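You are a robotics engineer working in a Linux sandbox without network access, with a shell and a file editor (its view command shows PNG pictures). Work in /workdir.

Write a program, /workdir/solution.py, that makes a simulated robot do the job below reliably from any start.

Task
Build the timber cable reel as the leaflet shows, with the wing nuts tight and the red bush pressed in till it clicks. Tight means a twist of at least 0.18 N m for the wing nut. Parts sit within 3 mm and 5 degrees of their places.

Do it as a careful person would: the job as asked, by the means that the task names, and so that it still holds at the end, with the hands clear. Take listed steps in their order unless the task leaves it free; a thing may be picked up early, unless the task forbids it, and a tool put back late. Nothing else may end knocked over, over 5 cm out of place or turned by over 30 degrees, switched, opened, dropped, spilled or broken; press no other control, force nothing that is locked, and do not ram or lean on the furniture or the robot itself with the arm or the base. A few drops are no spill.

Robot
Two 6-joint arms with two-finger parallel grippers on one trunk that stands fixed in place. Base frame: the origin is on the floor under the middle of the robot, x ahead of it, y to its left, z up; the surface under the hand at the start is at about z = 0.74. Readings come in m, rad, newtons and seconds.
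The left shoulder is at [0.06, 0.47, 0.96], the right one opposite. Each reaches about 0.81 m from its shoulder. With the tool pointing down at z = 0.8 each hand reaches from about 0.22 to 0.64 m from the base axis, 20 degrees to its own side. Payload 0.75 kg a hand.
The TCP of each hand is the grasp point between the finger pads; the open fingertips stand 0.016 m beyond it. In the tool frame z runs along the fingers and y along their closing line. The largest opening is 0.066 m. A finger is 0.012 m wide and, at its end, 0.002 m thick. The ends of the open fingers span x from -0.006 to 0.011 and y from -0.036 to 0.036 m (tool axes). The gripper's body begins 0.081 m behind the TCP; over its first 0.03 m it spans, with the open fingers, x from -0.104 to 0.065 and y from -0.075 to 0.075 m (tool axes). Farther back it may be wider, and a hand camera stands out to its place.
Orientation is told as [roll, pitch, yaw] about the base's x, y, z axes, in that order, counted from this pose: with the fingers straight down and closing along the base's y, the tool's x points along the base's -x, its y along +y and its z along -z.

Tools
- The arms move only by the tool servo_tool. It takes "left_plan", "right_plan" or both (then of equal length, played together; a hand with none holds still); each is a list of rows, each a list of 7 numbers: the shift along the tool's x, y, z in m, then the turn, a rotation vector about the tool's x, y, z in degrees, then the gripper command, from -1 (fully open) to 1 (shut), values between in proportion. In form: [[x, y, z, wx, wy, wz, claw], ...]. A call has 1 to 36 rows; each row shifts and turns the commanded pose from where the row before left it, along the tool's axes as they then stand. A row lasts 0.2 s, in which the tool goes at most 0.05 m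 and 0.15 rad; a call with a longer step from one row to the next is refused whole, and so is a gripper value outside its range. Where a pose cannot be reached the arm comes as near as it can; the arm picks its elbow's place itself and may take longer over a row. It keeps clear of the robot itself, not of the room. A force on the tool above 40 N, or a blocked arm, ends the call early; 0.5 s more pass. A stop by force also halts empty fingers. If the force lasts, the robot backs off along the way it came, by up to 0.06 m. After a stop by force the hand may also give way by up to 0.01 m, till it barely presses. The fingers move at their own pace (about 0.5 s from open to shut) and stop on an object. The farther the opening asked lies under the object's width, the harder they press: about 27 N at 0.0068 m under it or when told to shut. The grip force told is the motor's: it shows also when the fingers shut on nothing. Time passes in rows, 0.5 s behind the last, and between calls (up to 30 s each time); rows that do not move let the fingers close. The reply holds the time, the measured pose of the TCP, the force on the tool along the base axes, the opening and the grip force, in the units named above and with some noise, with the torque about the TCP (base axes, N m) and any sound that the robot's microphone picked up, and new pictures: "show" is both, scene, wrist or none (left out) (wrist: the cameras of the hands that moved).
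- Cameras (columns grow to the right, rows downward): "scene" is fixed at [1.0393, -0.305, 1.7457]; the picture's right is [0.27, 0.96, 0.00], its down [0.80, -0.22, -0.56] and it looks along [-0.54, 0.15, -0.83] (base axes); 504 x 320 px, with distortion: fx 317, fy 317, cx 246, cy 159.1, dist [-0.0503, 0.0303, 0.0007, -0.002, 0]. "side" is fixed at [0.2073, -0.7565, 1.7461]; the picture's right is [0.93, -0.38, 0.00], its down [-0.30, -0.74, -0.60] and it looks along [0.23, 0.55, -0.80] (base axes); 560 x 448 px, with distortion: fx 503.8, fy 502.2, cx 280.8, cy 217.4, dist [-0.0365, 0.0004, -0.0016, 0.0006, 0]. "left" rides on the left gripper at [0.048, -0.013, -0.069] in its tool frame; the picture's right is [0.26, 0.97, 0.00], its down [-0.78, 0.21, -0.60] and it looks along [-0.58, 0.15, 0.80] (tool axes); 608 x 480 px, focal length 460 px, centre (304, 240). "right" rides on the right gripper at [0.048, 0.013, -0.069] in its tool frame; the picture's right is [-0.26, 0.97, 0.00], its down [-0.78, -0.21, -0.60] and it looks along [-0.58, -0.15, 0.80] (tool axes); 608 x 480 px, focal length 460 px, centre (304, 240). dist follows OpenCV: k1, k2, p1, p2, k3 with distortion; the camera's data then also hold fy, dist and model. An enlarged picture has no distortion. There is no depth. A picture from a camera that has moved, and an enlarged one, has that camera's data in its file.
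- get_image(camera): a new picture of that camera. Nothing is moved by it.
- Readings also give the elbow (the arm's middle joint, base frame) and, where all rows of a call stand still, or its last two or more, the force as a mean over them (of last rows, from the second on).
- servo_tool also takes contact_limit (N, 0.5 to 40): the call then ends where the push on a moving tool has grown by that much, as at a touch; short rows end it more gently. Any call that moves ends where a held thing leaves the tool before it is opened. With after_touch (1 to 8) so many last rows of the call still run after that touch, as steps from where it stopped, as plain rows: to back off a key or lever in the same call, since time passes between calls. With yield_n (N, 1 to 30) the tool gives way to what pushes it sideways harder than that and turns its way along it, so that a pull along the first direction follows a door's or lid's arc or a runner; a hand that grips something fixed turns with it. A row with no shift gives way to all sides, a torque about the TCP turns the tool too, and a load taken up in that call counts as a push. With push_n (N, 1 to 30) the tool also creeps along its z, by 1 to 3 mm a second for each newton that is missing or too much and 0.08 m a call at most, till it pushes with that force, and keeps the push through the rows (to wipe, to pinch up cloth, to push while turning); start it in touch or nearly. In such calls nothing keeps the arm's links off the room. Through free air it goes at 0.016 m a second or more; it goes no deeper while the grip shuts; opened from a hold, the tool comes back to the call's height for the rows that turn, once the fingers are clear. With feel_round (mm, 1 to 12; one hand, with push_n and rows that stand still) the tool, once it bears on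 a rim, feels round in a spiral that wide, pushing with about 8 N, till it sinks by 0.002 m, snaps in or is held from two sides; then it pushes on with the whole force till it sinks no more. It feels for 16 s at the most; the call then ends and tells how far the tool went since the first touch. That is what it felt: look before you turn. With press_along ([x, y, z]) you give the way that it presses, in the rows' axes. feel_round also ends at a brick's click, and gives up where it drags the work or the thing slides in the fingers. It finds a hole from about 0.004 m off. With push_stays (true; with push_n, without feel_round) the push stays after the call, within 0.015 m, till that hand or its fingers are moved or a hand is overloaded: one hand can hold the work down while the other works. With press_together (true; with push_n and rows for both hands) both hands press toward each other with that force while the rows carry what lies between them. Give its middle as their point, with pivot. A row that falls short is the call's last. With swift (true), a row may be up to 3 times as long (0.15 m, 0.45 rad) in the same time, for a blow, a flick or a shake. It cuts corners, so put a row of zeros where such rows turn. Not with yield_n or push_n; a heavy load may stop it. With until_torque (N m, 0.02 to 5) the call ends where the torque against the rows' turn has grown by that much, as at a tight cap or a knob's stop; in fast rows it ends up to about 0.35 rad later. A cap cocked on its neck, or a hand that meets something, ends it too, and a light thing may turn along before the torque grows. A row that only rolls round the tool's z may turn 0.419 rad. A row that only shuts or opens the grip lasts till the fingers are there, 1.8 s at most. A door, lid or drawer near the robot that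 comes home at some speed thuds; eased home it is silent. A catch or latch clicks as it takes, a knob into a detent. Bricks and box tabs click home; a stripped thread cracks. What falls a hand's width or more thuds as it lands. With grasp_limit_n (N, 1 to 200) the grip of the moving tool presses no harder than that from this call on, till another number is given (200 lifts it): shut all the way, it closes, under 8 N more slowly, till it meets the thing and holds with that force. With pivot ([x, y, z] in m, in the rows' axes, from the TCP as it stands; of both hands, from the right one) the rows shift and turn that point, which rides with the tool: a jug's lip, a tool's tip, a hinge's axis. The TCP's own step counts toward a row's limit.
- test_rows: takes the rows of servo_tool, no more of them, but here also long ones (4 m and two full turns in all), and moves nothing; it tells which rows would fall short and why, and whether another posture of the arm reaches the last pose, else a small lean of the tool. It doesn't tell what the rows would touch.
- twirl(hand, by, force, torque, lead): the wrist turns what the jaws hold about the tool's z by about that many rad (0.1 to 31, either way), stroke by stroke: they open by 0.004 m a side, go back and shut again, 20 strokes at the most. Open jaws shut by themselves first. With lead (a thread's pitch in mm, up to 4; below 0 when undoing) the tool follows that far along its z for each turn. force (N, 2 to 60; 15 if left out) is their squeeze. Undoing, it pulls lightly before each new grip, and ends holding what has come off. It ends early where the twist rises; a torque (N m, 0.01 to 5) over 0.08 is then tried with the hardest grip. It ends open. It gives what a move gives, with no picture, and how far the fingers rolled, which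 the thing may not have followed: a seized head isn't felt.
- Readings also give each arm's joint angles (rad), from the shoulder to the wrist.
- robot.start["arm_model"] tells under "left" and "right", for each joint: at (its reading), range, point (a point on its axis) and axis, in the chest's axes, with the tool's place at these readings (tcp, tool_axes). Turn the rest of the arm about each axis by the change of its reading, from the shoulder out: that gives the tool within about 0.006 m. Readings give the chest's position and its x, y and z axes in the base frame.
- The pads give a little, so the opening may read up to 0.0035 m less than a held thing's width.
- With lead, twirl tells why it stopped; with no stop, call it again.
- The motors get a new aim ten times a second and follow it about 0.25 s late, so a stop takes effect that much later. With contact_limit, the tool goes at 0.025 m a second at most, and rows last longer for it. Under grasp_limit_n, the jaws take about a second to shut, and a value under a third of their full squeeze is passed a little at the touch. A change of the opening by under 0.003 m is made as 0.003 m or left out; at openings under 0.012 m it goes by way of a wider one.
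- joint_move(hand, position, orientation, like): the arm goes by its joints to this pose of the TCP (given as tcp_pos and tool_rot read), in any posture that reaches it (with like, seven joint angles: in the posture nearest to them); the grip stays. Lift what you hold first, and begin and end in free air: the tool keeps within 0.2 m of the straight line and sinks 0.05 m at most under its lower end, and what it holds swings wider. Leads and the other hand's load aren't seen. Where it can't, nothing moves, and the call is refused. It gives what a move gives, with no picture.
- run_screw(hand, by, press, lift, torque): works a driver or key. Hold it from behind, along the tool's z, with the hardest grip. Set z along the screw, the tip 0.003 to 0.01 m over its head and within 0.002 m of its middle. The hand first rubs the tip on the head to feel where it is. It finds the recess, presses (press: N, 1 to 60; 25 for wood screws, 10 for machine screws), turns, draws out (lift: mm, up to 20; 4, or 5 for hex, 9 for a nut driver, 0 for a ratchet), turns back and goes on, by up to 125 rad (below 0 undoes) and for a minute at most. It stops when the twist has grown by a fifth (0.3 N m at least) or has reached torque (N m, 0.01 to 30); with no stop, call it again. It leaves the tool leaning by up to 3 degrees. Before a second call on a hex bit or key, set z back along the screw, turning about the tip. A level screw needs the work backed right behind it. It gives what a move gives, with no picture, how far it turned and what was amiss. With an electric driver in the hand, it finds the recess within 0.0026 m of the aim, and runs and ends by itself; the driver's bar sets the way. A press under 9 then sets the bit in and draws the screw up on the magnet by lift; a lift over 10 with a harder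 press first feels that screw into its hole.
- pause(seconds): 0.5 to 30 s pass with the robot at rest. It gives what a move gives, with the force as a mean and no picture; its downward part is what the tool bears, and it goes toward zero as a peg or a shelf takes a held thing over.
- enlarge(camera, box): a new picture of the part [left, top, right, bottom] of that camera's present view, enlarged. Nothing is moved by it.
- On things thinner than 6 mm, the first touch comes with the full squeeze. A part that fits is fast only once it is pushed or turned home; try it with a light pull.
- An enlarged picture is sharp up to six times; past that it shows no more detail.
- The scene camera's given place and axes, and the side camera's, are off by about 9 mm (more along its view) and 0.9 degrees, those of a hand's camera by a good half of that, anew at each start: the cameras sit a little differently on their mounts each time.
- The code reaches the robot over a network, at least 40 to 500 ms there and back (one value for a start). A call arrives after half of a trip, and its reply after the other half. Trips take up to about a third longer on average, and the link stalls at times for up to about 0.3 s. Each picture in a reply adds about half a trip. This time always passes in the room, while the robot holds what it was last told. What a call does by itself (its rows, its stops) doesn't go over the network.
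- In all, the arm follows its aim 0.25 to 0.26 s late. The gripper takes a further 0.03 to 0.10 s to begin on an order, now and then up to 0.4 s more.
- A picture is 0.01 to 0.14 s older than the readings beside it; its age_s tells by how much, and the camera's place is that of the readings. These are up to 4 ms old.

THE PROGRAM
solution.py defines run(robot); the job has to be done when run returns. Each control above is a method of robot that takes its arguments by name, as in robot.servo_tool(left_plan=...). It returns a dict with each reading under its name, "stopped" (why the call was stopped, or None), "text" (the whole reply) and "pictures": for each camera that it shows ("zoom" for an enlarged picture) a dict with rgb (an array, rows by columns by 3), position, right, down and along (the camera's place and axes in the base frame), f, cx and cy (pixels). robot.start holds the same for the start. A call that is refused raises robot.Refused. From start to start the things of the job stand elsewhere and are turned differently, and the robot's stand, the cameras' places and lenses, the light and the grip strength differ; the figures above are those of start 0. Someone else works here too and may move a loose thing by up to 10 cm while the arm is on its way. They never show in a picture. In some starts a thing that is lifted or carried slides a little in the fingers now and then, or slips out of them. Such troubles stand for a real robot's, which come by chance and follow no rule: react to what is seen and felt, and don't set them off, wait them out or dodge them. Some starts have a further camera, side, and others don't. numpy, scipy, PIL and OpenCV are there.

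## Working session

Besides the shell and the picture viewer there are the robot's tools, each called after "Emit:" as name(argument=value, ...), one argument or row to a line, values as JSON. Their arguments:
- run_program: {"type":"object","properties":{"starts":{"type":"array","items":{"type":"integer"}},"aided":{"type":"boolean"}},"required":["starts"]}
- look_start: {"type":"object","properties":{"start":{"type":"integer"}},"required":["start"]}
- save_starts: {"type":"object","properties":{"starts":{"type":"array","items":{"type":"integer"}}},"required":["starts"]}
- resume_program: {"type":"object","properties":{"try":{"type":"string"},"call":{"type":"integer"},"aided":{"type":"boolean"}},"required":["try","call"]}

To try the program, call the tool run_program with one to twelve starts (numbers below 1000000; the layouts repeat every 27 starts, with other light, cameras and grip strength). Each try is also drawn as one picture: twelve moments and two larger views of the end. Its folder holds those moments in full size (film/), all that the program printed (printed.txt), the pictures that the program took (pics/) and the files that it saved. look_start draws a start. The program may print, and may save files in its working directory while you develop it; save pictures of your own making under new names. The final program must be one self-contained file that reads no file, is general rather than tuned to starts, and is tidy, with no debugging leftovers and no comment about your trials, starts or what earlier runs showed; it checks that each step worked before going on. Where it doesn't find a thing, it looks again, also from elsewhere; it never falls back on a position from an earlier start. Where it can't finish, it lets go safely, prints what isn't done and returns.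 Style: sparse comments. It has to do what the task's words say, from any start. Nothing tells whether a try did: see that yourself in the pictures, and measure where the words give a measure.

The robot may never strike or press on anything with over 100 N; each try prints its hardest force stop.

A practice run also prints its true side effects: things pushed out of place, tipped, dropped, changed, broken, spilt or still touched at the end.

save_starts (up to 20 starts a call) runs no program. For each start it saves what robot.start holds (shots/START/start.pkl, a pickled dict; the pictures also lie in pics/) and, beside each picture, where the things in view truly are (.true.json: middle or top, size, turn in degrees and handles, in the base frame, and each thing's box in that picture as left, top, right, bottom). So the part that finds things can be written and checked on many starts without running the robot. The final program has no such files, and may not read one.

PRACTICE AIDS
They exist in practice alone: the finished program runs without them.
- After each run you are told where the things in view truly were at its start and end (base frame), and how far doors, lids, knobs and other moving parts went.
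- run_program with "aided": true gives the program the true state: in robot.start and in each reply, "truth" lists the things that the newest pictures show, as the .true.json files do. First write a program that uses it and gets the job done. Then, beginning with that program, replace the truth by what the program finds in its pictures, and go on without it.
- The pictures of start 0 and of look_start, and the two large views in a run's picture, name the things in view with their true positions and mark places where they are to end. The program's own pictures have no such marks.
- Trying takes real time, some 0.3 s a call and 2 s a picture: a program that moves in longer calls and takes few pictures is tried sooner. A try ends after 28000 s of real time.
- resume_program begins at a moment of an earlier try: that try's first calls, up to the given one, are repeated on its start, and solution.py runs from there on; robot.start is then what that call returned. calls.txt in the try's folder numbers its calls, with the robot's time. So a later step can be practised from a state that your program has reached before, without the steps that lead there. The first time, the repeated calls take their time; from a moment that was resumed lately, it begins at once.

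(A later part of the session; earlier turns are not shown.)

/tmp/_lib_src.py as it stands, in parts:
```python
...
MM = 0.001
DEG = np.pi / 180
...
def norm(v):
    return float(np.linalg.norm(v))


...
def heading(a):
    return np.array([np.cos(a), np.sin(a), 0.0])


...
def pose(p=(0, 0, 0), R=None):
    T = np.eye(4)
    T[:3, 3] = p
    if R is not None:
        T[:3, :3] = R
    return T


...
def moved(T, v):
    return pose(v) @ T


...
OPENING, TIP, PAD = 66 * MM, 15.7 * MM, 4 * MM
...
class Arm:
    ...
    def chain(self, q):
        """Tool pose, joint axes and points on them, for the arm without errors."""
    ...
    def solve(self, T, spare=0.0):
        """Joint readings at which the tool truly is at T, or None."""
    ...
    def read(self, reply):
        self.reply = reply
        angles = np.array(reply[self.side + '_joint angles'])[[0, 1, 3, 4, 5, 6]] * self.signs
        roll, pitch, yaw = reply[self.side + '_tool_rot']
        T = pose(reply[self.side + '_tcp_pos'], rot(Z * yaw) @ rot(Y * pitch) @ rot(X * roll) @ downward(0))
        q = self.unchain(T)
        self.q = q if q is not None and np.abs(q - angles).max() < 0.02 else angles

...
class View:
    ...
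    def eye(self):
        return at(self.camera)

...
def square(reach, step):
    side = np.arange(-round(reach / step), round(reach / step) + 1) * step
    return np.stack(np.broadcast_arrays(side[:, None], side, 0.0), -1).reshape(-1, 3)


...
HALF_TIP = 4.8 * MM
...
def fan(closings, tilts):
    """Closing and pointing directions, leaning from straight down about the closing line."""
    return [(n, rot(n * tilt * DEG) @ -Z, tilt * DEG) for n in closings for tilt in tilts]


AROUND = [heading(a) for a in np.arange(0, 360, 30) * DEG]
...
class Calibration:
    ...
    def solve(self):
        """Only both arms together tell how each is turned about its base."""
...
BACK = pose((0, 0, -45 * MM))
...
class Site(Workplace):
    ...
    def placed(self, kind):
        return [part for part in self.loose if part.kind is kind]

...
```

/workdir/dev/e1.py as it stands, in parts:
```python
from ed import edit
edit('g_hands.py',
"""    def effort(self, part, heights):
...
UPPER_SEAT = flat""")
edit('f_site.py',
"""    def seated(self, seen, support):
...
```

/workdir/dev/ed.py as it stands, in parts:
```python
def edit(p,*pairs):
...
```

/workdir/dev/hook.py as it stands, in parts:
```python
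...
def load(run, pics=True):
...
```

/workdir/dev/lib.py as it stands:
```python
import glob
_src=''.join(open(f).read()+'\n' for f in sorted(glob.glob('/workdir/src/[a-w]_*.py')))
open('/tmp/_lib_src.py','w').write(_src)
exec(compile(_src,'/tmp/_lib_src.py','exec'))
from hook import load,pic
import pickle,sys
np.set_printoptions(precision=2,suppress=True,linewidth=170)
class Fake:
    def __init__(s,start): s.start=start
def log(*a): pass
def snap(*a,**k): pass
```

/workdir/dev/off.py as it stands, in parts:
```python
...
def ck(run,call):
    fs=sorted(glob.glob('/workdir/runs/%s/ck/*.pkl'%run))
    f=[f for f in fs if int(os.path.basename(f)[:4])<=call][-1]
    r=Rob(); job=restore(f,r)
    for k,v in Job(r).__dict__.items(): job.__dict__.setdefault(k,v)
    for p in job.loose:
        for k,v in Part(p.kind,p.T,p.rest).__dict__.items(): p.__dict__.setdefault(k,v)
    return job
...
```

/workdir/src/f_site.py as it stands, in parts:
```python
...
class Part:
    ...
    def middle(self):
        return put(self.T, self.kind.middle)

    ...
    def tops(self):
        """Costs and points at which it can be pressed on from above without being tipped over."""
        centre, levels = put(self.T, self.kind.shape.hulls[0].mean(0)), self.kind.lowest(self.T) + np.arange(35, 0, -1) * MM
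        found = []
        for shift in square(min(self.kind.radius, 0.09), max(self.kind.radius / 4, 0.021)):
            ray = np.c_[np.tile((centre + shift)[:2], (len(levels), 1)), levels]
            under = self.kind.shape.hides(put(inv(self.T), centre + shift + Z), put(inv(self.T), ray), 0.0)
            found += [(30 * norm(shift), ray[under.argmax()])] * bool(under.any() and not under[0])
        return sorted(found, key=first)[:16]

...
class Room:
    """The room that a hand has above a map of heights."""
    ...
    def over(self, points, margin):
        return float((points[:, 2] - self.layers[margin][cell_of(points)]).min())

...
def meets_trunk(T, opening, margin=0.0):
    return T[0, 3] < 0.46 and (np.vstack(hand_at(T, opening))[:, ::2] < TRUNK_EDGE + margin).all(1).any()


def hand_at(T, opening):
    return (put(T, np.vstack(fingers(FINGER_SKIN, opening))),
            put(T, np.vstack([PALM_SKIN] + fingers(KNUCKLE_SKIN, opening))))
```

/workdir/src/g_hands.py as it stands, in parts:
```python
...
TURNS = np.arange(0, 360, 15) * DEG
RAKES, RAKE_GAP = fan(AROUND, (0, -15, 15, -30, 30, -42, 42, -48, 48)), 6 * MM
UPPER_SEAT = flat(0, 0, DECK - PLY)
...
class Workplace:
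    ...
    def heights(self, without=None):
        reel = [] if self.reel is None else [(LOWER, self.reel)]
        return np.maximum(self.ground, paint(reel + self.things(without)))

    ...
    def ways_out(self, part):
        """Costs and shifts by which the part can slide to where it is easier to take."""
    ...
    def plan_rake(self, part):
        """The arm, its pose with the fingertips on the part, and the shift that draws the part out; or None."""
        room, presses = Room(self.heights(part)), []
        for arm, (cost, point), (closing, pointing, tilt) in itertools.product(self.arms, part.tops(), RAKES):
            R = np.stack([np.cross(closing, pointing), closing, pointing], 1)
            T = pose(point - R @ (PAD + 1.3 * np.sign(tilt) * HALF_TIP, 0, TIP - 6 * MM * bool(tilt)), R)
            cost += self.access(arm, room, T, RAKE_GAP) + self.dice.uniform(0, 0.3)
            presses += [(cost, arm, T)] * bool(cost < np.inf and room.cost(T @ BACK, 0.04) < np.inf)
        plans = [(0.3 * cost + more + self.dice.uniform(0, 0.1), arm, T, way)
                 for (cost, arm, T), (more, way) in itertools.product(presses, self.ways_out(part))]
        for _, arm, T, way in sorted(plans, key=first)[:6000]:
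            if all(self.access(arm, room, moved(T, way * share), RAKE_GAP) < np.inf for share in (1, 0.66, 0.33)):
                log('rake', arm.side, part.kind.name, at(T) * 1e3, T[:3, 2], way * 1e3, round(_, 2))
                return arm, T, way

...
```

View /workdir/v/a.png

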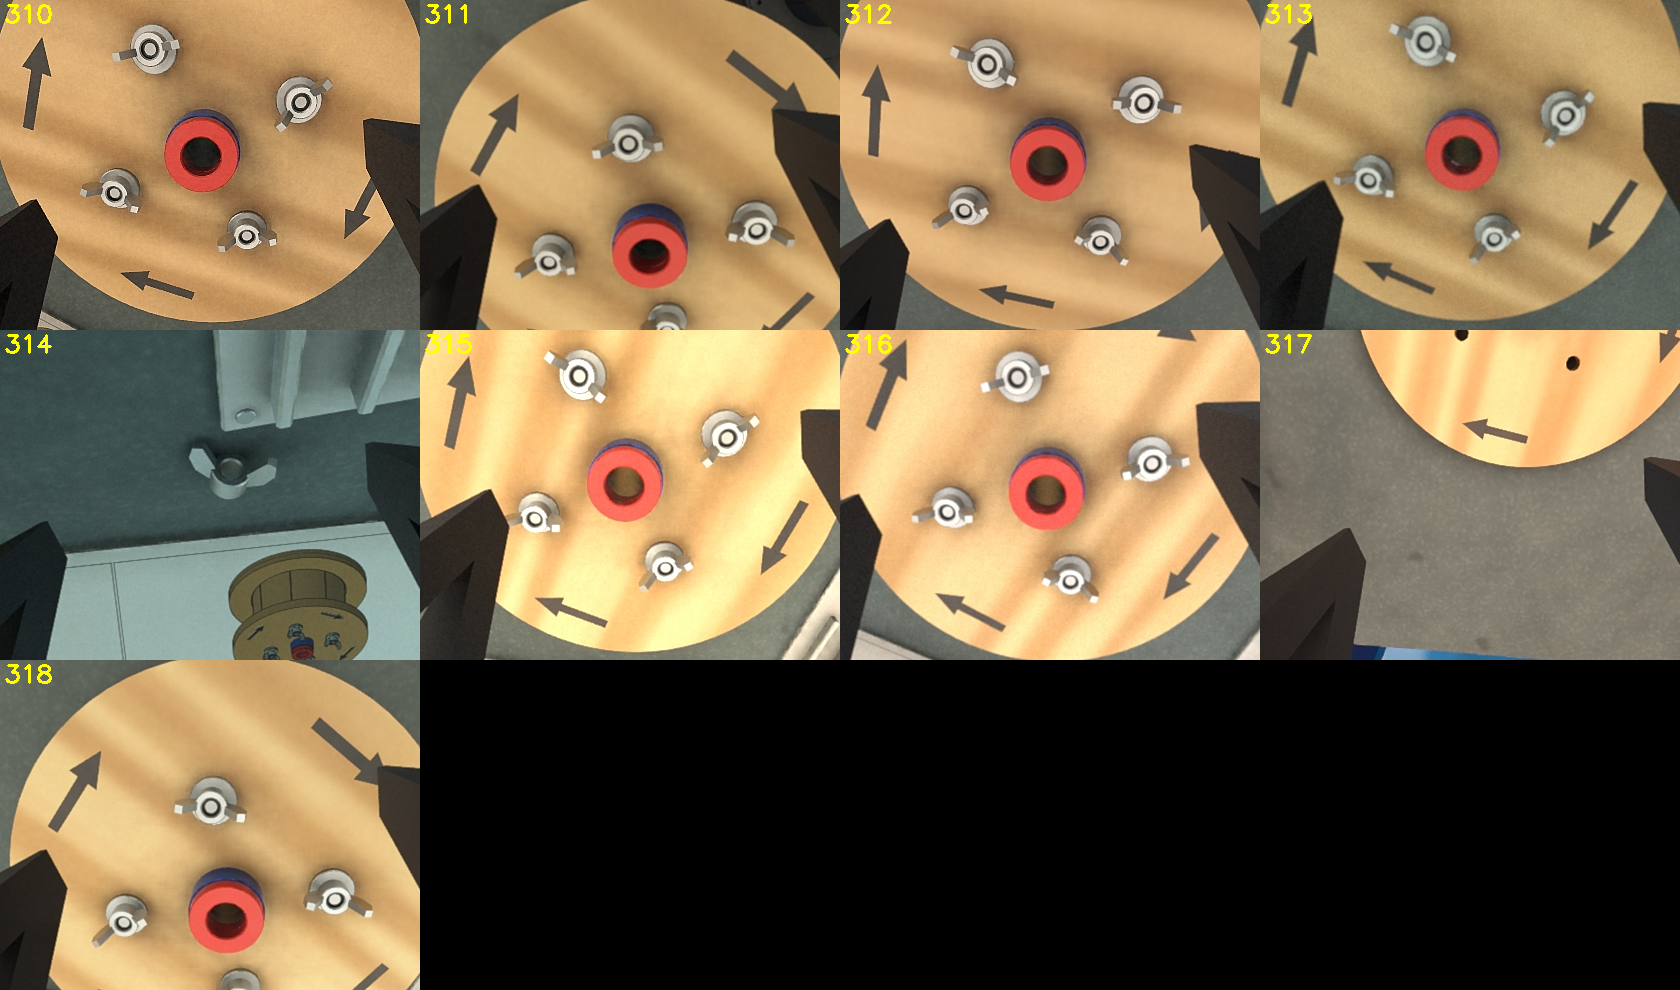

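```bash
cd /workdir/dev; cat > t2.py <<'E'
from off import *
import lib, collections
lib.log=lambda *a:None
def why(job,arm,room,T,opening):
    q=arm.solve(T,-0.035)
    if q is None: return 'reach'
    tips,body=hand_at(T,opening)
    if room.over(tips,2)<-0.4*MM: return 'tips'
    if room.over(body,6)<3*MM: return 'body'
    if arm.solve(T@BACK,-0.035) is None: return 'backreach'
    if arm.solve(moved(T,Z*.035),-0.035) is None: return 'upreach'
    if any(meets_trunk(arm.chain(q)[0] @ back, opening, 4 * MM) for back in (np.eye(4), BACK)): return 'trunk'
    if room.cost(T@BACK,opening)==np.inf: return 'backroom'
    if room.cost(T@BACK,.04)==np.inf: return 'backroom40'
    return 'ok'
for run,call,kind in (('028_start86',982,BUSH),('029_start125',830,NUT),('030_start152',760,NUT),('031_start179',785,NUT),('032_start233',361,STAVE)):
    job=ck(run,call)
    for part in job.placed(kind)[:1]:
        room=Room(job.heights(part))
        print(run,part.middle,[norm((part.middle-a.base)[:2]) for a in job.arms],[ (round(c,2),p) for c,p in part.tops()][:3])
        for arm in job.arms:
            for tilt in (0,15,-15,30,-30,42,-42,48,-48,55,-55,65,-65):
                C=collections.Counter()
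                for (cost,point),(closing,pointing,t) in itertools.product(part.tops(),fan([heading(a) for a in np.arange(0,360,10)*DEG],(tilt,))):
                    R = np.stack([np.cross(closing, pointing), closing, pointing], 1)
                    T = pose(point - R @ (PAD + 1.3 * np.sign(t) * HALF_TIP, 0, TIP - 6 * MM * bool(t)), R)
                    C[why(job,arm,room,T,6*MM)]+=1
                if set(C)!={'reach'}: print('  ',arm.side,tilt,dict(C))
E
python3 t2.py
```

```text
028_start86 [ 0.28 -0.28  0.75] [0.29363421441629006, 0.783694997417446] [(0.0, array([ 0.28, -0.28,  0.75]))]
   right 0 {'tips': 34, 'reach': 2}
   right 15 {'tips': 33, 'reach': 3}
   right -15 {'tips': 30, 'reach': 6}
   right 30 {'tips': 29, 'reach': 7}
   right -30 {'tips': 27, 'reach': 9}
   right 42 {'tips': 29, 'reach': 7}
   right -42 {'tips': 24, 'reach': 12}
   right 48 {'tips': 29, 'reach': 7}
   right -48 {'tips': 22, 'reach': 14}
   right 55 {'tips': 29, 'reach': 7}
   right -55 {'tips': 21, 'reach': 15}
   right 65 {'tips': 29, 'reach': 7}
   right -65 {'tips': 19, 'reach': 17}
029_start125 [ 0.64 -0.03  0.75] [0.7330878029372336, 0.7680938808673764] [(0.0, array([ 0.65, -0.03,  0.75]))]
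030_start152 [ 0.64 -0.04  0.75] [0.7219201834646723, 0.7703047294953326] [(0.0, array([ 0.64, -0.04,  0.76]))]
   right 48 {'reach': 34, 'body': 2}
   right -48 {'reach': 34, 'ok': 1, 'body': 1}
   right 55 {'reach': 35, 'body': 1}
   right -55 {'reach': 35, 'body': 1}
031_start179 [ 0.63 -0.02  0.75] [0.7252932743153024, 0.7545995190855045] [(0.0, array([ 0.64, -0.02,  0.76]))]
   right 48 {'reach': 35, 'tips': 1}
032_start233 [ 0.43 -0.23  0.8 ] [0.4438011240430738, 0.7899630290870111] [(0.89, array([ 0.44, -0.25,  0.78]))]
   right 0 {'tips': 35, 'reach': 1}
   right 15 {'tips': 35, 'reach': 1}
   right -15 {'tips': 34, 'reach': 2}
   right 30 {'tips': 33, 'reach': 3}
   right -30 {'tips': 31, 'reach': 5}
   right 42 {'tips': 26, 'reach': 10}
   right -42 {'tips': 29, 'reach': 7}
   right 48 {'tips': 22, 'reach': 14}
   right -48 {'tips': 23, 'body': 1, 'reach': 12}
   right 55 {'tips': 18, 'reach': 18}
   right -55 {'tips': 19, 'body': 1, 'reach': 16}
   right 65 {'tips': 16, 'reach': 20}
   right -65 {'reach': 20, 'tips': 15, 'body': 1}
```

```bash
cd /workdir; for r in 032_start206 032_start260 032_start287 033_start260 034_start260 032_start233 031_start179; do echo == $r; grep -n -E "found wing|pick .* wing|shift wing|TROUBLE" keep/$r/dbg.txt 2>/dev/null | head -24 | cut -c1-200; done; cat runs/036_start314/printed.txt | head -30; python3 - <<'E'
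import pickle,numpy as np
s=pickle.load(open('shots/0/start.pkl','rb'))
m=s['arm_model']['right']; print(np.round(m['range'],2)); print(np.round(m['point'],3), m['tcp'])
E
```

```text
== 032_start206
39:40 125   found wing nut 0.78 [496.5 244.4 751. ] 90 True
40:40 125   found wing nut 0.77 [319.3 -75.7 751. ] 90 True
41:40 125   found wing nut 0.67 [481.3 -43.4 751. ] 90 True
42:40 125   found wing nut 0.55 [638.3 -38.9 751. ] 90 True
87:85 230 TROUBLE Lost('the stave was lost from sight') 
110:109 282 TROUBLE Trouble('the fingers do not get round the stave') 
146:158 355 TROUBLE Trouble('the stave does not go in') 
160:168 373 TROUBLE Lost('the stave was lost from sight') 
266:291 608 TROUBLE Lost('the stave was lost from sight') 
405:473 949 shift wing nut [('right', 7.39), ('right', 10.92)]
406:473 949 pick right wing nut [648.7 -38.3 748. ] tilt 49 q None
502:556 1101 TROUBLE Lost('the washer was lost from sight') 
551:606 1178 pick right wing nut [ 418.9 -733.3  740. ] tilt 0 q [-0.6  0.7  1.7 -0.   0.8 -0.6]
602:681 1322 shift wing nut [('right', 1.61), ('right', 3.33), ('left', 4.94), ('left', 5.46)]
603:681 1322 pick right wing nut [315.3 -66.  748. ] tilt 75 q [ 0.9  0.7  1.7  0.3  0.7 -1.3]
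615:698 1352 pick right wing nut [ 446.9 -162.9  854. ] tilt 0 q [ 0.7  0.6  1.3 -0.   1.2  0.2]
666:779 1497 shift wing nut [('right', 5.37), ('left', 7.42)]
667:779 1497 pick right wing nut [474.8 -35.2 748. ] tilt 90 q [ 0.8  1.   1.1 -0.1  0.9  0.2]
672:788 1514 TROUBLE Trouble('the fingers do not get round the wing nut') 
675:790 1517 shift wing nut [('right', 6.47), ('left', 8.38)]
676:790 1517 pick right wing nut [475.8 -34.2 748. ] tilt 79 q [ 0.7  1.1  0.8  0.2  1.1 -1.1]
688:806 1560 shift wing nut [('right', 1.41), ('right', 4.34)]
689:806 1560 pick right wing nut [ 475.2 -744.4  748.1] tilt 75 q [-0.7  0.7  1.5  0.3  0.8 -1.5]
701:819 1585 pick right wing nut [ 432.3 -170.   854. ] tilt 0 q [ 0.7  0.5  1.4 -0.   1.2  0.4]
== 032_start260
37:39 130   found wing nut 0.85 [495.4 242.4 751. ] 90 True
38:39 130   found wing nut 0.82 [319.3 -75.8 751. ] 90 True
39:39 130   found wing nut 0.65 [480.1 -43.7 751. ] 90 True
40:39 130   found wing nut 0.58 [636.8 -38.7 751. ] 90 True
297:333 774 shift wing nut [('right', 11.45)]
298:333 774 pick right wing nut [647.3 -38.  748. ] tilt 57 q None
376:389 897 TROUBLE Trouble('the fingers missed the washer') 
386:397 912 TROUBLE Trouble('the washer sits badly in the fingers') 
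389:398 916 TROUBLE Trouble('the washer sits badly in the fingers') 
392:399 918 TROUBLE Trouble('the washer sits badly in the fingers') 
395:400 920 TROUBLE Trouble('the washer sits badly in the fingers') 
398:401 922 TROUBLE Trouble('the washer sits badly in the fingers') 
401:402 924 TROUBLE Trouble('the washer sits badly in the fingers') 
404:403 926 TROUBLE Trouble('the washer sits badly in the fingers') 
407:404 929 TROUBLE Trouble('the washer sits badly in the fingers') 
410:405 931 TROUBLE Trouble('the washer sits badly in the fingers') 
413:406 933 TROUBLE Trouble('the washer sits badly in the fingers') 
416:407 935 TROUBLE Trouble('the washer sits badly in the fingers') 
419:408 937 TROUBLE Trouble('the washer sits badly in the fingers') 
422:409 939 TROUBLE Trouble('the washer sits badly in the fingers') 
425:410 941 TROUBLE Trouble('the washer sits badly in the fingers') 
428:411 943 TROUBLE Trouble('the washer sits badly in the fingers') 
431:412 945 TROUBLE Trouble('the washer sits badly in the fingers') 
434:413 947 TROUBLE Trouble('the washer sits badly in the fingers') 
== 032_start287
38:40 145   found wing nut 0.93 [496.3 241.7 751. ] 90 True
39:40 145   found wing nut 0.73 [319.4 -76.4 751. ] 90 True
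40:40 145   found wing nut 0.62 [480.1 -44.6 751. ] 90 True
41:40 145   found wing nut 0.57 [637.6 -40.2 751. ] 90 True
298:352 886 shift wing nut [('right', 11.29)]
299:352 886 pick right wing nut [648.1 -40.7 748. ] tilt 57 q None
302:354 898 TROUBLE Lost('the wing nut was lost from sight') 
305:356 908   found wing nut 0.88 [ 588.5 -124.9  748.5] 90 True
307:356 908 shift wing nut [('right', 4.77), ('right', 4.98)]
308:356 908 pick right wing nut [ 599.  -125.2  748.5] tilt 52 q None
452:479 1180 pick right wing nut [ 420.8 -765.7  740. ] tilt 0 q [-0.7  0.7  1.6 -0.   0.9 -0.7]
503:555 1357 shift wing nut [('right', 1.62), ('right', 3.34), ('left', 4.97), ('left', 5.45)]
504:555 1357 pick right wing nut [315.  -66.8 748. ] tilt 75 q [ 0.9  0.7  1.7  0.3  0.7 -1.4]
516:569 1390 pick right wing nut [ 443.5 -162.6  854. ] tilt 0 q [ 0.7  0.6  1.4 -0.   1.2  0.4]
566:651 1568 shift wing nut [('right', 5.37), ('left', 7.33)]
567:651 1568 pick right wing nut [473.  -36.9 748. ] tilt 90 q [ 0.8  0.9  1.1 -0.1  0.8  0.1]
571:659 1588 TROUBLE Trouble('the fingers do not get round the wing nut') 
574:661 1591 shift wing nut [('right', 6.27), ('left', 7.33)]
575:661 1591 pick right wing nut [474.3 -35.3 748. ] tilt 79 q [ 0.7  1.   0.9  0.2  1.  -0.9]
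587:675 1638 shift wing nut [('right', 1.41), ('right', 4.34)]
588:675 1638 pick right wing nut [ 464.  -767.1  748.1] tilt 75 q [-0.7  0.7  1.5  0.3  0.8 -1.5]
600:688 1668 pick right wing nut [ 442.5 -164.   854. ] tilt 0 q [ 0.7  0.6  1.4 -0.   1.2  0.4]
660:778 1892 shift wing nut [('left', 3.36), ('left', 4.39)]
661:778 1892 pick left wing nut [505.7 237.1 748. ] tilt 75 q [-0.5  0.6  1.7  0.   0.5 -0.1]
== 033_start260
== 034_start260
== 032_start233
41:39 118   found wing nut 0.88 [495.8 243.5 751. ] 90 True
42:39 118   found wing nut 0.77 [319.4 -76.4 751. ] 90 True
43:39 118   found wing nut 0.7 [479.9 -44.6 751. ] 90 True
44:39 118   found wing nut 0.59 [635.9 -39.5 751. ] 90 True
54:47 159 shift wing nut [('right', 11.42)]
55:47 159 pick right wing nut [646.4 -38.8 748. ] tilt 57 q None
349:346 755 TROUBLE Lost('the stave was lost from sight') 
361:353 795 TROUBLE Trouble('the fingers missed the stave') 
367:356 802 TROUBLE Trouble('the stave has moved to where this hold has no room') 
374:358 811 TROUBLE Trouble('the right hand cannot go straight there') 
380:361 820 TROUBLE Trouble('the stave has moved to where this hold has no room') 
384:361 820 TROUBLE Trouble('no hand can move the stave') 
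388:361 820 TROUBLE Trouble('no hand can move the stave') 
392:361 820 TROUBLE Lost('the stave was lost from sight') 
479:416 949 TROUBLE Trouble('the fingers missed the washer') 
553:487 1057 shift wing nut [('right', 1.6), ('right', 3.33), ('left', 4.74), ('left', 5.48)]
554:487 1057 pick right wing nut [316.1 -66.4 748. ] tilt 75 q [ 0.9  0.6  1.7  0.3  0.7 -1.3]
566:501 1083 pick right wing nut [ 377.  -231.1  854. ] tilt 0 q [ 0.7  0.3  1.8 -0.   1.   0.9]
627:588 1268 shift wing nut [('right', 1.45), ('right', 4.3)]
628:588 1268 pick right wing nut [ 398.6 -828.7  748.1] tilt 75 q [-0.7  0.9  1.2 -0.3  1.2 -0.8]
634:595 1282 TROUBLE Trouble('the fingers missed the wing nut') 
637:597 1285 shift wing nut [('right', 5.77), ('left', 7.47)]
638:597 1285 pick right wing nut [473.5 -36.3 748. ] tilt 90 q [ 0.8  0.9  1.1 -0.1  0.9  0.2]
643:609 1308 TROUBLE Trouble('the fingers do not get round the wing nut') 
== 031_start179
38:40 131   found wing nut 0.86 [495.7 242.5 751. ] 90 True
39:40 131   found wing nut 0.78 [319.5 -76.6 751. ] 90 True
40:40 131   found wing nut 0.63 [480.  -44.4 751. ] 90 True
41:40 131   found wing nut 0.54 [637.6 -39.4 751. ] 90 True
51:48 174 shift wing nut [('right', 11.39)]
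52:48 174 pick right wing nut [648.1 -39.1 748. ] tilt 57 q None
58:56 192 TROUBLE Trouble('the fingers missed the wing nut') 
302:329 755 shift wing nut [('right', 7.17), ('right', 10.7)]
303:329 755 pick right wing nut [646.8 -38.5 748. ] tilt 49 q None
309:340 777 TROUBLE Trouble('the fingers missed the wing nut') 
448:467 986 shift wing nut [('right', 1.61), ('right', 3.33), ('left', 4.89), ('left', 5.44)]
449:467 986 pick right wing nut [315.2 -66.9 748. ] tilt 75 q [ 0.9  0.7  1.7  0.3  0.7 -1.4]
461:481 1014 pick right wing nut [ 378.1 -229.1  854. ] tilt 0 q [ 0.7  0.3  1.8 -0.   1.   0.9]
515:562 1197 shift wing nut [('right', 5.77), ('left', 7.33)]
516:562 1197 pick right wing nut [472.9 -36.7 748. ] tilt 90 q [ 0.8  0.9  1.1 -0.1  0.8  0.1]
521:572 1215 TROUBLE Trouble('the fingers do not get round the wing nut') 
524:574 1218 shift wing nut [('right', 7.33), ('left', 7.34)]
525:574 1218 pick right wing nut [474.3 -34.9 748. ] tilt 90 q [ 0.8  1.   1.1 -0.1  0.9  0.2]
536:587 1259 shift wing nut [('right', 1.45), ('right', 4.31)]
537:587 1259 pick right wing nut [ 462.7 -753.2  748.1] tilt 75 q [-0.7  0.9  1.3  0.2  1.1  1. ]
549:600 1287 pick right wing nut [ 440.6 -339.5  854. ] tilt 0 q [ 0.3  0.3  1.8 -0.   1.   0.3]
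600:678 1456 shift wing nut [('left', 3.69), ('left', 4.39)]
601:678 1456 pick left wing nut [505.1 237.9 748. ] tilt 75 q [-0.5  0.6  1.7  0.   0.5 -0.1]
613:695 1492 pick right wing nut [ 445.1 -177.7  854. ] tilt 0 q [ 0.7  0.6  1.4 -0.   1.2 -0.1]
Setback: the fingers missed the wing nut.
Setback: the reel was lost from sight.
Setback: the wing nut has moved to where this hold has no room.
Setback: the fingers missed the washer.
A wing nut is tight at 0.29 N m.
Setback: the fingers do not get round the wing nut.
A wing nut is tight at 0.29 N m.
A wing nut is tight at 0.29 N m.
Setback: no hand can move the wing nut.
Setback: no hand can move the wing nut.
Setback: the wing nut was lost from sight.
Setback: no hand can move the wing nut.
Setback: no hand can move the wing nut.
Setback: the wing nut was lost from sight.
Setback: no hand can move the wing nut.
Setback: no hand can move the wing nut.
Setback: the wing nut was lost from sight.
Setback: no hand can move the wing nut.
Setback: no hand can move the wing nut.
Setback: the wing nut was lost from sight.
Setback: no hand can move the wing nut.
Setback: no hand can move the wing nut.
Setback: the wing nut was lost from sight.
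Setback: no hand can move the wing nut.
Setback: no hand can move the wing nut.
Setback: the wing nut was lost from sight.
Setback: no hand can move the wing nut.
Setback: no hand can move the wing nut.
Setback: the wing nut was lost from sight.
Setback: no hand can move the wing nut.
[[-3.05  3.05]
 [-1.82  1.22]
 [ 0.    0.  ]
 [ 0.03  3.11]
 [-3.05  3.05]
 [-1.83  2.2 ]
 [-3.05  3.05]]
[[ 0.06  -0.47  -0.048]
 [ 0.06  -0.47   0.   ]
 [ 0.06  -0.47   0.   ]
 [ 0.141 -0.322  0.255]
 [ 0.235 -0.151  0.299]
 [ 0.282 -0.066  0.321]
 [ 0.281 -0.067  0.216]] [0.28, -0.0684, 0.1216]
```

```bash
cd /workdir; cat src/x_dev.py src/y_exp.py src/z_run.py dev/resume.txt dev/pm.py dev/ed.py; ls runs | tr '\n' ' '; ls runs/032_start233/ck | head -8; ls runs/031_start128/ck | head -30 | tr '\n' ' '
```

```text
import sys, os, pickle, gzip, time, traceback
sys.path.insert(0, '/workdir/dev')
from hook import Logged
DEV = {}
def log(*a):
    r = DEV['robot']
    print('%d %.0f' % (r.n, r.clock), *a, file=DEV['f'], flush=True)
def snap(tag, view, items, others=(), arm=None):
    if arm is not None:
        pickle.dump(dict(n=DEV['robot'].n, jpg=cv2.imencode('.jpg', view.rgb, [1, 97])[1], f=view.f, side=arm.side, q=view.q, error=arm.error, load=view.load, width=view.width, lens=arm.lens,
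            kind=KINDS.index(arm.part.kind), grasp=[i for i, g in enumerate(arm.part.kind.grasps) if g.T is arm.grasp.T][0], held=arm.held, truth=arm.reply.get('truth')), DEV['hf']); DEV['hf'].flush()
    img = np.ascontiguousarray(view.rgb[..., ::-1]).copy()
    img = cv2.resize(img, None, fx=1.5, fy=1.5, interpolation=cv2.INTER_CUBIC)
    for k, (s, T) in enumerate(items):
        for u in view.project(put(T, view.edges(s, T, others if k == 0 else ())[0])):
            cv2.circle(img, tuple(int(x) for x in np.round(((u + .5) * 1.5 - .5) * 16)), 16, [(0, 0, 255), (0, 255, 0)][k % 2], -1, cv2.LINE_AA, 4)
    cv2.putText(img, '%d %s' % (DEV['robot'].n, tag), (5, 22), 0, .8, (0, 255, 255), 2)
    os.makedirs('snaps', exist_ok=True)
    cv2.imwrite('snaps/%04d_%s.jpg' % (DEV['robot'].n, tag), img, [1, 85])
    DEV.setdefault('views', {})[DEV['robot'].n] = 1
    pickle.dump((DEV['robot'].n, tag, view.arm and (view.arm.side, view.arm.error, view.load), [T for _, T in items]), DEV['sf']); DEV['sf'].flush()
def rep(tag, arm):
    if tag in ('shut',): return
    r = arm.reply
    log('   ', tag, 'p', at(arm.tool) * 1e3, 'q6 %.3f' % r['right_joint angles'][6], 'w %.1f' % (r['right_width'] * 1e3), 'F', r['right_contact_force'], 'Tz', r['right_wrist_torque'][2], r['stopped'], r.get('sound', ''), 'sl', arm.slack * 1e3,
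          [(t['centre'], t['tilt'], t['yaw']) for t in r.get('truth', []) if ('nut' in t['name'] or 'bush' in t['name']) and t['centre'][2] > .85] if r['pictures'] else '')
def _ids():
    d = {}
    for i, k in enumerate(KINDS):
        d['k%d' % i] = k; d['s%d' % i] = k.shape
        for j, r in enumerate(k.rests): d['r%d_%d' % (i, j)] = r
        for j, g in enumerate(k.grasps): d['g%d_%d' % (i, j)] = g
    for c in (Job, Arm, Part, Bench, View, Rest, Shape, Grasp): d['c' + c.__name__] = c
    return d
def save(job, name):
    ids = {id(v): k for k, v in _ids().items()}; ids[id(job.robot)] = 'robot'
    class P(pickle.Pickler):
        def persistent_id(s, o): return ids.get(id(o))
    keep = [(a, a.reply, a.looked) for a in job.arms]
    for a in job.arms: a.reply = {k: ({} if k == 'pictures' else v) for k, v in a.reply.items()}; a.looked = None
    b = job.bench; job.bench = copy.copy(b)
    job.bench.plain = b.plain.astype(np.float16)
    os.makedirs('ck', exist_ok=True)
    with gzip.open(name, 'wb', 1) as f: P(f, 2).dump(job)
    job.bench = b
    for a, r, l in keep: a.reply, a.looked = r, l
def restore(name, robot):
    ids = _ids(); ids['robot'] = robot
    class U(pickle.Unpickler):
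        def persistent_load(s, k): return ids[k]
    job = U(gzip.open(name)).load()
    b = job.bench; b.plain = b.plain.astype(float)
    return job
class Fake:
    def __init__(s, robot):
        s.start = pickle.load(open('/workdir/shots/0/start.pkl', 'rb'))
def run(robot):
    np.set_printoptions(precision=1, suppress=True, linewidth=190)
    resumed = robot.start['clock'] > 0
    n0 = 0
    if resumed:
        import glob
        key = np.array([robot.start['right_tcp_pos'][i] + robot.start['left_tcp_pos'][i] for i in (0, 1)])
        print('key', key * 1e3, robot.start['clock'])
        want = open('/workdir/dev/resume.txt').read().split()
        name = glob.glob('/workdir/runs/%s/ck/%04d_*.pkl' % (want[0], int(want[1])))[0]
        print(name)
        n0 = int(os.path.basename(name).split('_')[0])
    robot = Logged(robot, n0)
    DEV.update(robot=robot, f=open('dbg.txt', 'w'), sf=open('snaps.pkl', 'wb'), hf=open('held.pkl', 'wb'))
    if resumed:
        job = restore(name, robot); log('resumed', name)
        for a in job.arms: a.read(robot.start)
        for p in job.loose:
            for k, v in Part(p.kind, p.T, p.rest).__dict__.items(): p.__dict__.setdefault(k, v)
        for k, v in Job(Fake(robot)).__dict__.items(): job.__dict__.setdefault(k, v)
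    else:
        job = Job(robot)
    step = job.step
    def stepped():
        r = robot.last
        if job.top is not None and 'right_tcp_pos' in r and 'left_tcp_pos' in r:
            del job.step
            save(job, 'ck/%04d_%.4f_%.4f.pkl' % (robot.n, r['right_tcp_pos'][0] + r['left_tcp_pos'][0], r['right_tcp_pos'][1] + r['left_tcp_pos'][1]))
            job.step = stepped
        log('=== step', len(job.built), 'cpu', round(time.process_time()), 'pics', robot.npic)
        return step()
    job.step = stepped
    try:
        if 'experiment' in globals(): experiment(job)
        else:
            trouble = job.work()
            job.finish()
            print('Not done: %s (%s).' % (job.undone(), trouble) if trouble else 'The reel is built.')
    except BaseException:
        log(traceback.format_exc()); print(traceback.format_exc()[-300:])
    print('built', len(job.built), 'calls', robot.n, 'pics', robot.npic, 'cpu', round(time.process_time()), 'clock', robot.clock)

def experiment(job):
    for p in job.placed(WASHER):
        p.T = as_it_lies(WASHER, p.T, 1).T; p.rest = as_it_lies(WASHER, p.T, 1).rest
    def fit_nut(seat): raise KeyboardInterrupt
    job.__class__.fit_nut = lambda s, seat: fit_nut(seat)
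    job.__class__.free_hemmed_in = lambda s: False
    print(job.work())


def run(robot):
    job = Job(robot)
    trouble = job.work()
    job.finish()
    print('Not done: %s (%s).' % (job.undone(), trouble) if trouble else 'The reel is built.')
033_start260 449
"""pm.py run_start first last [step] : montage of program pictures by number range"""
import cv2,numpy as np,sys,glob,os,json
d='/workdir/keep/%s/pics/'%sys.argv[1]
if not os.path.isdir(d): d='/workdir/runs/%s/pics/'%sys.argv[1]
fs=sorted(glob.glob(d+'*.png'),key=lambda f:int(os.path.basename(f).split('_')[0]))
num=lambda f:int(os.path.basename(f).split('_')[0])
if ',' in sys.argv[2]: want=[int(x) for x in sys.argv[2].split(',') if x]; fs=[f for f in fs if num(f) in want]
else: fs=[f for f in fs if int(sys.argv[2])<=num(f)<=int(sys.argv[3])][::int(sys.argv[4]) if len(sys.argv)>4 else 1]
n=len(fs); c=2 if n<=4 else 3 if n<=9 else 4 if n<=16 else 5 if n<=20 else 6
w=min(608,1620//c); h=w*480//608; ims=[]
for f in fs[:36]:
    im=cv2.resize(cv2.imread(f),(w,h),interpolation=cv2.INTER_AREA)
    cv2.putText(im,os.path.basename(f)[:-4],(3,16),0,.55,(0,255,255),2); ims.append(im)
while len(ims)%c: ims.append(ims[0]*0)
cv2.imwrite('/workdir/v/a.png',np.vstack([np.hstack(ims[i:i+c]) for i in range(0,len(ims),c)])); print(n)
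def edit(p,*pairs):
    p='/workdir/src/'+p; s=open(p).read()
    for a,b in zip(pairs[::2],pairs[1::2]):
        if isinstance(a,tuple):
            i=s.index(a[0]); j=s.index(a[1],i+1) if a[1] else len(s); s=s[:i]+b+s[j:]
        else:
            assert s.count(a)==1,(s.count(a),a); s=s.replace(a,b)
    open(p,'w').write(s)
003_start0 004_start0 005_start0 005_start20 006_start11 006_start20 006_start3 006_start7 007_start13 007_start15 007_start4 007_start6 008_start0 008_start15 008_start22 008_start4 009_start22 009_start4 010_start22 011_start22 012_start0 012_start20 012_start22 012_start25 013_start0 013_start20 013_start22 013_start25 014_start0 014_start22 014_start25 015_start0 016_start0 017_start0 018_start0 019_start0 020_start0 021_start0 022_start0 023_start1 023_start10 023_start12 023_start14 023_start2 023_start5 023_start8 023_start9 024_start27 024_start28 024_start29 024_start30 024_start31 024_start32 024_start33 024_start34 024_start35 024_start36 024_start37 024_start38 025_start0 025_start1 025_start29 025_start32 025_start39 025_start40 025_start41 025_start42 025_start43 025_start44 026_start45 026_start46 026_start47 026_start48 026_start49 026_start50 026_start51 026_start52 026_start53 027_start57 027_start58 027_start60 027_start61 027_start65 027_start67 027_start69 027_start70 027_start72 027_start74 028_start81 028_start82 028_start83 028_start86 028_start89 028_start90 028_start91 028_start93 028_start95 028_start98 029_start100 029_start102 029_start103 029_start104 029_start105 029_start106 029_start107 029_start108 029_start109 029_start125 030_start110 030_start111 030_start112 030_start113 030_start114 030_start115 030_start116 030_start117 030_start133 030_start152 031_start118 031_start119 031_start120 031_start121 031_start122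 031_start123 031_start124 031_start126 031_start128 031_start179 032_start206 032_start233 032_start260 032_start287 033_start260 034_start260 035_start300 035_start301 035_start302 035_start303 035_start304 035_start305 035_start306 035_start307 035_start308 035_start309 036_start310 036_start311 036_start312 036_start313 036_start314 036_start315 036_start316 036_start317 036_start318 0039_0.5080_-0.0923.pkl
0047_0.6308_0.3695.pkl
0063_0.6355_-0.1791.pkl
0075_0.5409_-0.1358.pkl
0091_0.6818_0.3695.pkl
0103_0.4854_0.4800.pkl
0123_0.6685_0.2938.pkl
0136_0.5723_-0.6997.pkl
0038_0.5163_-0.0779.pkl 0056_0.5910_-0.0709.pkl 0071_0.5076_0.5183.pkl 0087_0.4430_-0.5837.pkl 0105_0.5048_0.4367.pkl 0117_0.4435_-0.5846.pkl 0133_0.5743_0.4905.pkl 0146_0.4397_-0.5838.pkl 0165_0.5825_0.5129.pkl 0177_0.4443_-0.5814.pkl 0199_0.5210_0.5822.pkl 0215_0.4417_-0.5831.pkl 0239_0.4994_0.5867.pkl 0252_0.4353_-0.5984.pkl 0270_0.4362_0.5396.pkl 0284_0.4448_-0.5829.pkl 0305_0.4262_0.4681.pkl 0317_0.4433_-0.5818.pkl 0334_0.4823_0.4440.pkl 0351_0.5176_-0.0156.pkl 0366_0.5203_-0.6141.pkl 0381_0.5405_0.4719.pkl 0396_0.5270_-0.6207.pkl 0411_0.5514_0.5472.pkl 0422_0.5415_-0.6148.pkl 0438_0.4789_0.5589.pkl 0450_0.5448_-0.6149.pkl 0464_0.4627_0.4819.pkl 0472_0.5105_-0.4305.pkl 0484_0.5369_-0.5846.pkl 
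```

```bash
cd /workdir/dev; python3 - <<'E'
from ed import edit
edit('g_hands.py',"RAKES, RAKE_GAP = fan(AROUND, (0, -15, 15, -30, 30, -42, 42, -48, 48)), 6 * MM",
 "RAKES, RAKE_GAP = fan(map(heading, np.arange(0, 360, 10) * DEG), (0, -15, 15, -30, 30, -42, 42, -47, 47)), 6 * MM",
 """                 for (cost, arm, T), (more, way) in itertools.product(presses, self.ways_out(part))]""",
 """                 for (cost, arm, T), (more, way) in itertools.product(sorted(presses, key=first)[:200], self.ways_out(part))]""")
edit('f_site.py',"for shift in square(min(self.kind.radius, 0.09), max(self.kind.radius / 4, 0.021)):","for shift in square(min(self.kind.radius, 0.09), self.kind.radius / 4):")
E
grep -n "def square" -A6 ../src/a_math.py; grep -n "def hides" -A22 ../src/*.py | cut -c1-170; python3 t1.py
```

```text
../src/c_vision.py:64:    def hides(self, eye, points, margin):
../src/c_vision.py-65-        hidden, rays = np.zeros(len(points), bool), points - eye
../src/c_vision.py-66-        directions = unit(rays)
../src/c_vision.py-67-        for planes, middle, radius in self.solids:
../src/c_vision.py-68-            near = np.flatnonzero((directions @ (middle - eye)) ** 2 > norm(middle - eye) ** 2 - (radius + 0.003) ** 2)
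../src/c_vision.py-69-            if len(near):
../src/c_vision.py-70-                slope = rays[near] @ planes[:, :3].T + 1e-12
../src/c_vision.py-71-                t = (margin - planes[:, 3] - planes[:, :3] @ eye) / slope
../src/c_vision.py-72-                enter, leave = np.where(slope < 0, t, 0).max(1), np.where(slope > 0, t, 1).min(1)
../src/c_vision.py-73-                hidden[near] |= enter < np.minimum(leave, 1)
../src/c_vision.py-74-        return hidden
../src/c_vision.py-75-
../src/c_vision.py-76-
../src/c_vision.py-77-def polygon(r, z, n, phase=0.0):
../src/c_vision.py-78-    a = phase + np.arange(n) * 2 * np.pi / n
../src/c_vision.py-79-    return np.stack([r * np.cos(a), r * np.sin(a), np.full(n, z)], 1)
../src/c_vision.py-80-
../src/c_vision.py-81-
../src/c_vision.py-82-def cylinder(r, low, high):
../src/c_vision.py-83-    return np.vstack([polygon(r, z, 24 if r < 0.05 else 48) for z in (low, high)])
../src/c_vision.py-84-
../src/c_vision.py-85-
../src/c_vision.py-86-def box(xs, ys, zs):
    shift bush []
028_start86 bush [ 0.28 -0.28  0.75] 0 16 154 shift False
   time 2.3444416522979736
    shift stave []
028_start93 stave [0.57 0.12 0.75] 90 16 264 shift False
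    rake left stave [556.29 152.88 777.35] [ 0.  0. -1.] [-18.12  67.61   0.  ] -1.05
   time 1.4915850162506104
   after 9
    shift wing nut []
029_start106 wing nut [0.52 0.46 0.75] 90 16 251 shift False
    rake left wing nut [515.77 453.88 770.56] [ 0.  0. -1.] [-15.    25.98   0.  ] 0.02
   time 5.525070905685425
   after 9
    shift wing nut []
029_start125 wing nut [ 0.64 -0.03  0.75] 90 16 195 shift False
   time 0.8620343208312988
    shift wing nut []
030_start152 wing nut [ 0.64 -0.04  0.75] 90 16 216 shift False
   time 0.9703705310821533
    shift wing nut []
031_start179 wing nut [ 0.63 -0.02  0.75] 90 16 176 shift False
   time 0.9348952770233154
    shift stave [('left', 5.53), ('left', 8.61)]
031_start118 stave [ 0.44 -0.04  0.76] 99 16 133 shift True
    rake left stave [440.57 -21.59 772.05] [ 0.2  -0.17 -0.97] [-67.61  18.12   0.  ] -0.73
   time 4.784123420715332
   after 9
    shift stave []
032_start233 stave [ 0.43 -0.23  0.8 ] 23 2 139 shift False
   time 0.4979064464569092
```

```bash
cd /workdir/dev; grep -n "def square" -A6 ../src/*.py | cut -c1-170; cat > t3.py <<'E'
from off import *
import lib, collections
lib.log=lambda *a:None
exec(open('t2.py').read().split('for run,call')[0].split("lib.log=lambda *a:None")[1])
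np.set_printoptions(precision=1,suppress=True)
for run,call,kind in (('029_start125',830,NUT),('030_start152',760,NUT),('031_start179',785,NUT),('032_start233',47,NUT),('032_start206',300,NUT)):
    job=ck(run,call)
    part=max(job.placed(kind),key=lambda p:p.middle[0])
    room=Room(job.heights(part)); arm=job.right
    print(run,part.middle*1e3,part.T[:3,2],[round(norm((p-arm.base)[:2])*1e3) for c,p in part.tops()])
    for tilt in (30,-30,36,-36,42,-42,45,-45,47,-47,50,-50):
        C=collections.Counter(); oks=[]
        for (cost,point),(closing,pointing,t) in itertools.product(part.tops(),fan([heading(a) for a in np.arange(0,360,10)*DEG],(tilt,))):
            R = np.stack([np.cross(closing, pointing), closing, pointing], 1)
            T = pose(point - R @ (PAD + 1.3 * np.sign(t) * HALF_TIP, 0, TIP - 6 * MM * bool(t)), R)
            w=why(job,arm,room,T,6*MM); C[w]+=1
            if w=='ok': oks.append(T)
        C2=collections.Counter()
        ways=job.ways_out(part)
        for T in oks[:5]:
            for m,way in ways:
                if m<0: C2[next((w for w in (why(job,arm,room,moved(T,way*s),6*MM) for s in (1,.66,.33)) if w!='ok'),'ok')]+=1
        if set(C)!={'reach'}: print('  ',tilt,dict(C),dict(C2))
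E
python3 t3.py
```

```text
../src/c_vision.py:277:def square(reach, step):
../src/c_vision.py-278-    side = np.arange(-round(reach / step), round(reach / step) + 1) * step
../src/c_vision.py-279-    return np.stack(np.broadcast_arrays(side[:, None], side, 0.0), -1).reshape(-1, 3)
../src/c_vision.py-280-
../src/c_vision.py-281-
../src/c_vision.py-282-def best_pose(views, shape, poses, shifts, sigma, others=(), most=150):
../src/c_vision.py-283-    """The score and pose, of all poses under all shifts, whose edges agree best with the pictures."""
029_start125 [644.7 -27.9 745.7] [-0.8  0.6  0. ] [735, 731, 732, 737, 738, 728, 741, 740, 724, 744, 721, 723, 743, 721, 747, 720]
   42 {'reach': 573, 'body': 2, 'tips': 1} {}
   45 {'reach': 564, 'tips': 9, 'body': 3} {}
   -45 {'reach': 572, 'ok': 1, 'body': 1, 'tips': 2} {'reach': 25, 'body': 57}
   47 {'reach': 564, 'tips': 9, 'body': 3} {}
   -47 {'reach': 566, 'tips': 7, 'backroom': 1, 'body': 2} {}
   50 {'reach': 561, 'body': 1, 'tips': 14} {}
   -50 {'reach': 563, 'tips': 13} {}
030_start152 [638.8 -38.6 748. ] [-1. -0.  0.] [726, 723, 724, 729, 730, 720, 725, 727, 733, 721, 732, 717, 728, 713, 725, 714]
   42 {'reach': 564, 'body': 3, 'tips': 9} {}
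   -42 {'reach': 572, 'tips': 4} {}
   45 {'reach': 552, 'body': 10, 'tips': 14} {}
   -45 {'reach': 561, 'ok': 1, 'body': 2, 'backroom': 1, 'tips': 11} {'backroom': 14, 'body': 71, 'reach': 19}
   47 {'reach': 545, 'body': 15, 'tips': 16} {}
   -47 {'reach': 554, 'body': 7, 'ok': 1, 'backroom': 1, 'tips': 13} {'backroom': 3, 'body': 59, 'reach': 42}
   50 {'reach': 545, 'body': 20, 'tips': 11} {}
   -50 {'reach': 545, 'body': 16, 'backroom': 1, 'tips': 14} {}
031_start179 [631.2 -23.1 748. ] [-1. -0.  0.] [730, 726, 727, 733, 733, 723, 729, 731, 736, 724, 735, 720, 732, 717, 728, 717]
   42 {'reach': 572, 'tips': 4} {}
   -42 {'reach': 575, 'tips': 1} {}
   45 {'reach': 564, 'tips': 12} {}
   -45 {'reach': 568, 'tips': 8} {}
   47 {'reach': 555, 'tips': 21} {}
   -47 {'reach': 564, 'tips': 12} {}
   50 {'reach': 553, 'tips': 23} {}
   -50 {'reach': 555, 'backreach': 1, 'tips': 20} {}
032_start233 [635.9 -39.5 748. ] [-1.  -0.1  0. ] [724, 720, 721, 726, 727, 717, 723, 725, 730, 718, 729, 714, 726, 722, 712, 728]
   42 {'reach': 560, 'body': 7, 'tips': 9} {}
   -42 {'reach': 568, 'body': 3, 'tips': 5} {}
   45 {'reach': 545, 'body': 18, 'tips': 13} {}
   -45 {'reach': 554, 'body': 7, 'ok': 4, 'tips': 11} {'reach': 126, 'ok': 187, 'body': 112, 'backroom': 6, 'backreach': 33}
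   47 {'reach': 535, 'body': 24, 'tips': 17} {}
   -47 {'reach': 546, 'body': 8, 'ok': 8, 'tips': 14} {'reach': 234, 'backreach': 54, 'body': 174, 'ok': 115, 'backroom': 3}
   50 {'reach': 540, 'body': 25, 'tips': 11} {}
   -50 {'reach': 538, 'body': 13, 'backreach': 7, 'ok': 3, 'tips': 15} {'reach': 59, 'ok': 23, 'backroom': 18, 'body': 241, 'tips': 7}
032_start206 [638.3 -38.9 748. ] [-1.  -0.1  0. ] [726, 722, 723, 729, 730, 719, 725, 727, 732, 720, 731, 717, 728, 713, 724, 714]
   42 {'reach': 561, 'body': 4, 'tips': 11} {}
   -42 {'reach': 570, 'tips': 6} {}
   45 {'reach': 548, 'body': 13, 'tips': 15} {}
   -45 {'reach': 558, 'ok': 6, 'tips': 12} {'ok': 256, 'backreach': 92, 'reach': 135, 'body': 45, 'backroom': 2}
   47 {'reach': 541, 'body': 18, 'tips': 17} {}
   -47 {'reach': 549, 'ok': 12, 'tips': 15} {'ok': 133, 'backreach': 106, 'reach': 197, 'body': 86, 'backroom': 8}
   50 {'reach': 542, 'body': 22, 'tips': 12} {}
   -50 {'reach': 543, 'backreach': 15, 'ok': 2, 'body': 2, 'tips': 14} {'backroom': 14, 'ok': 49, 'reach': 15, 'body': 134}
```

```bash
cd /workdir; ls runs/036_start317 runs/036_start317/film; cat runs/036_start317/printed.txt | head -8; ls runs/036_start317/pics | wc -l; cd dev; python3 pm.py 036_start317 265,271,
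```

```text
runs/036_start317:
calls.txt
film
film.png
pics
printed.txt
solution.py

runs/036_start317/film:
00_0s.png
01_57s.png
02_174s.png
03_290s.png
04_451s.png
05_699s.png
06_1090s.png
07_1351s.png
08_1679s.png
09_2097s.png
10_2872s.png
11_3221s.png
Setback: the stave slipped out of the fingers.
Setback: the stave slipped out of the fingers.
Setback: no hand can move the stave.
Setback: no hand can move the stave.
Setback: the stave was lost from sight.
Setback: no hand can move the stave.
Setback: no hand can move the stave.
Setback: the stave was lost from sight.
728
2
```

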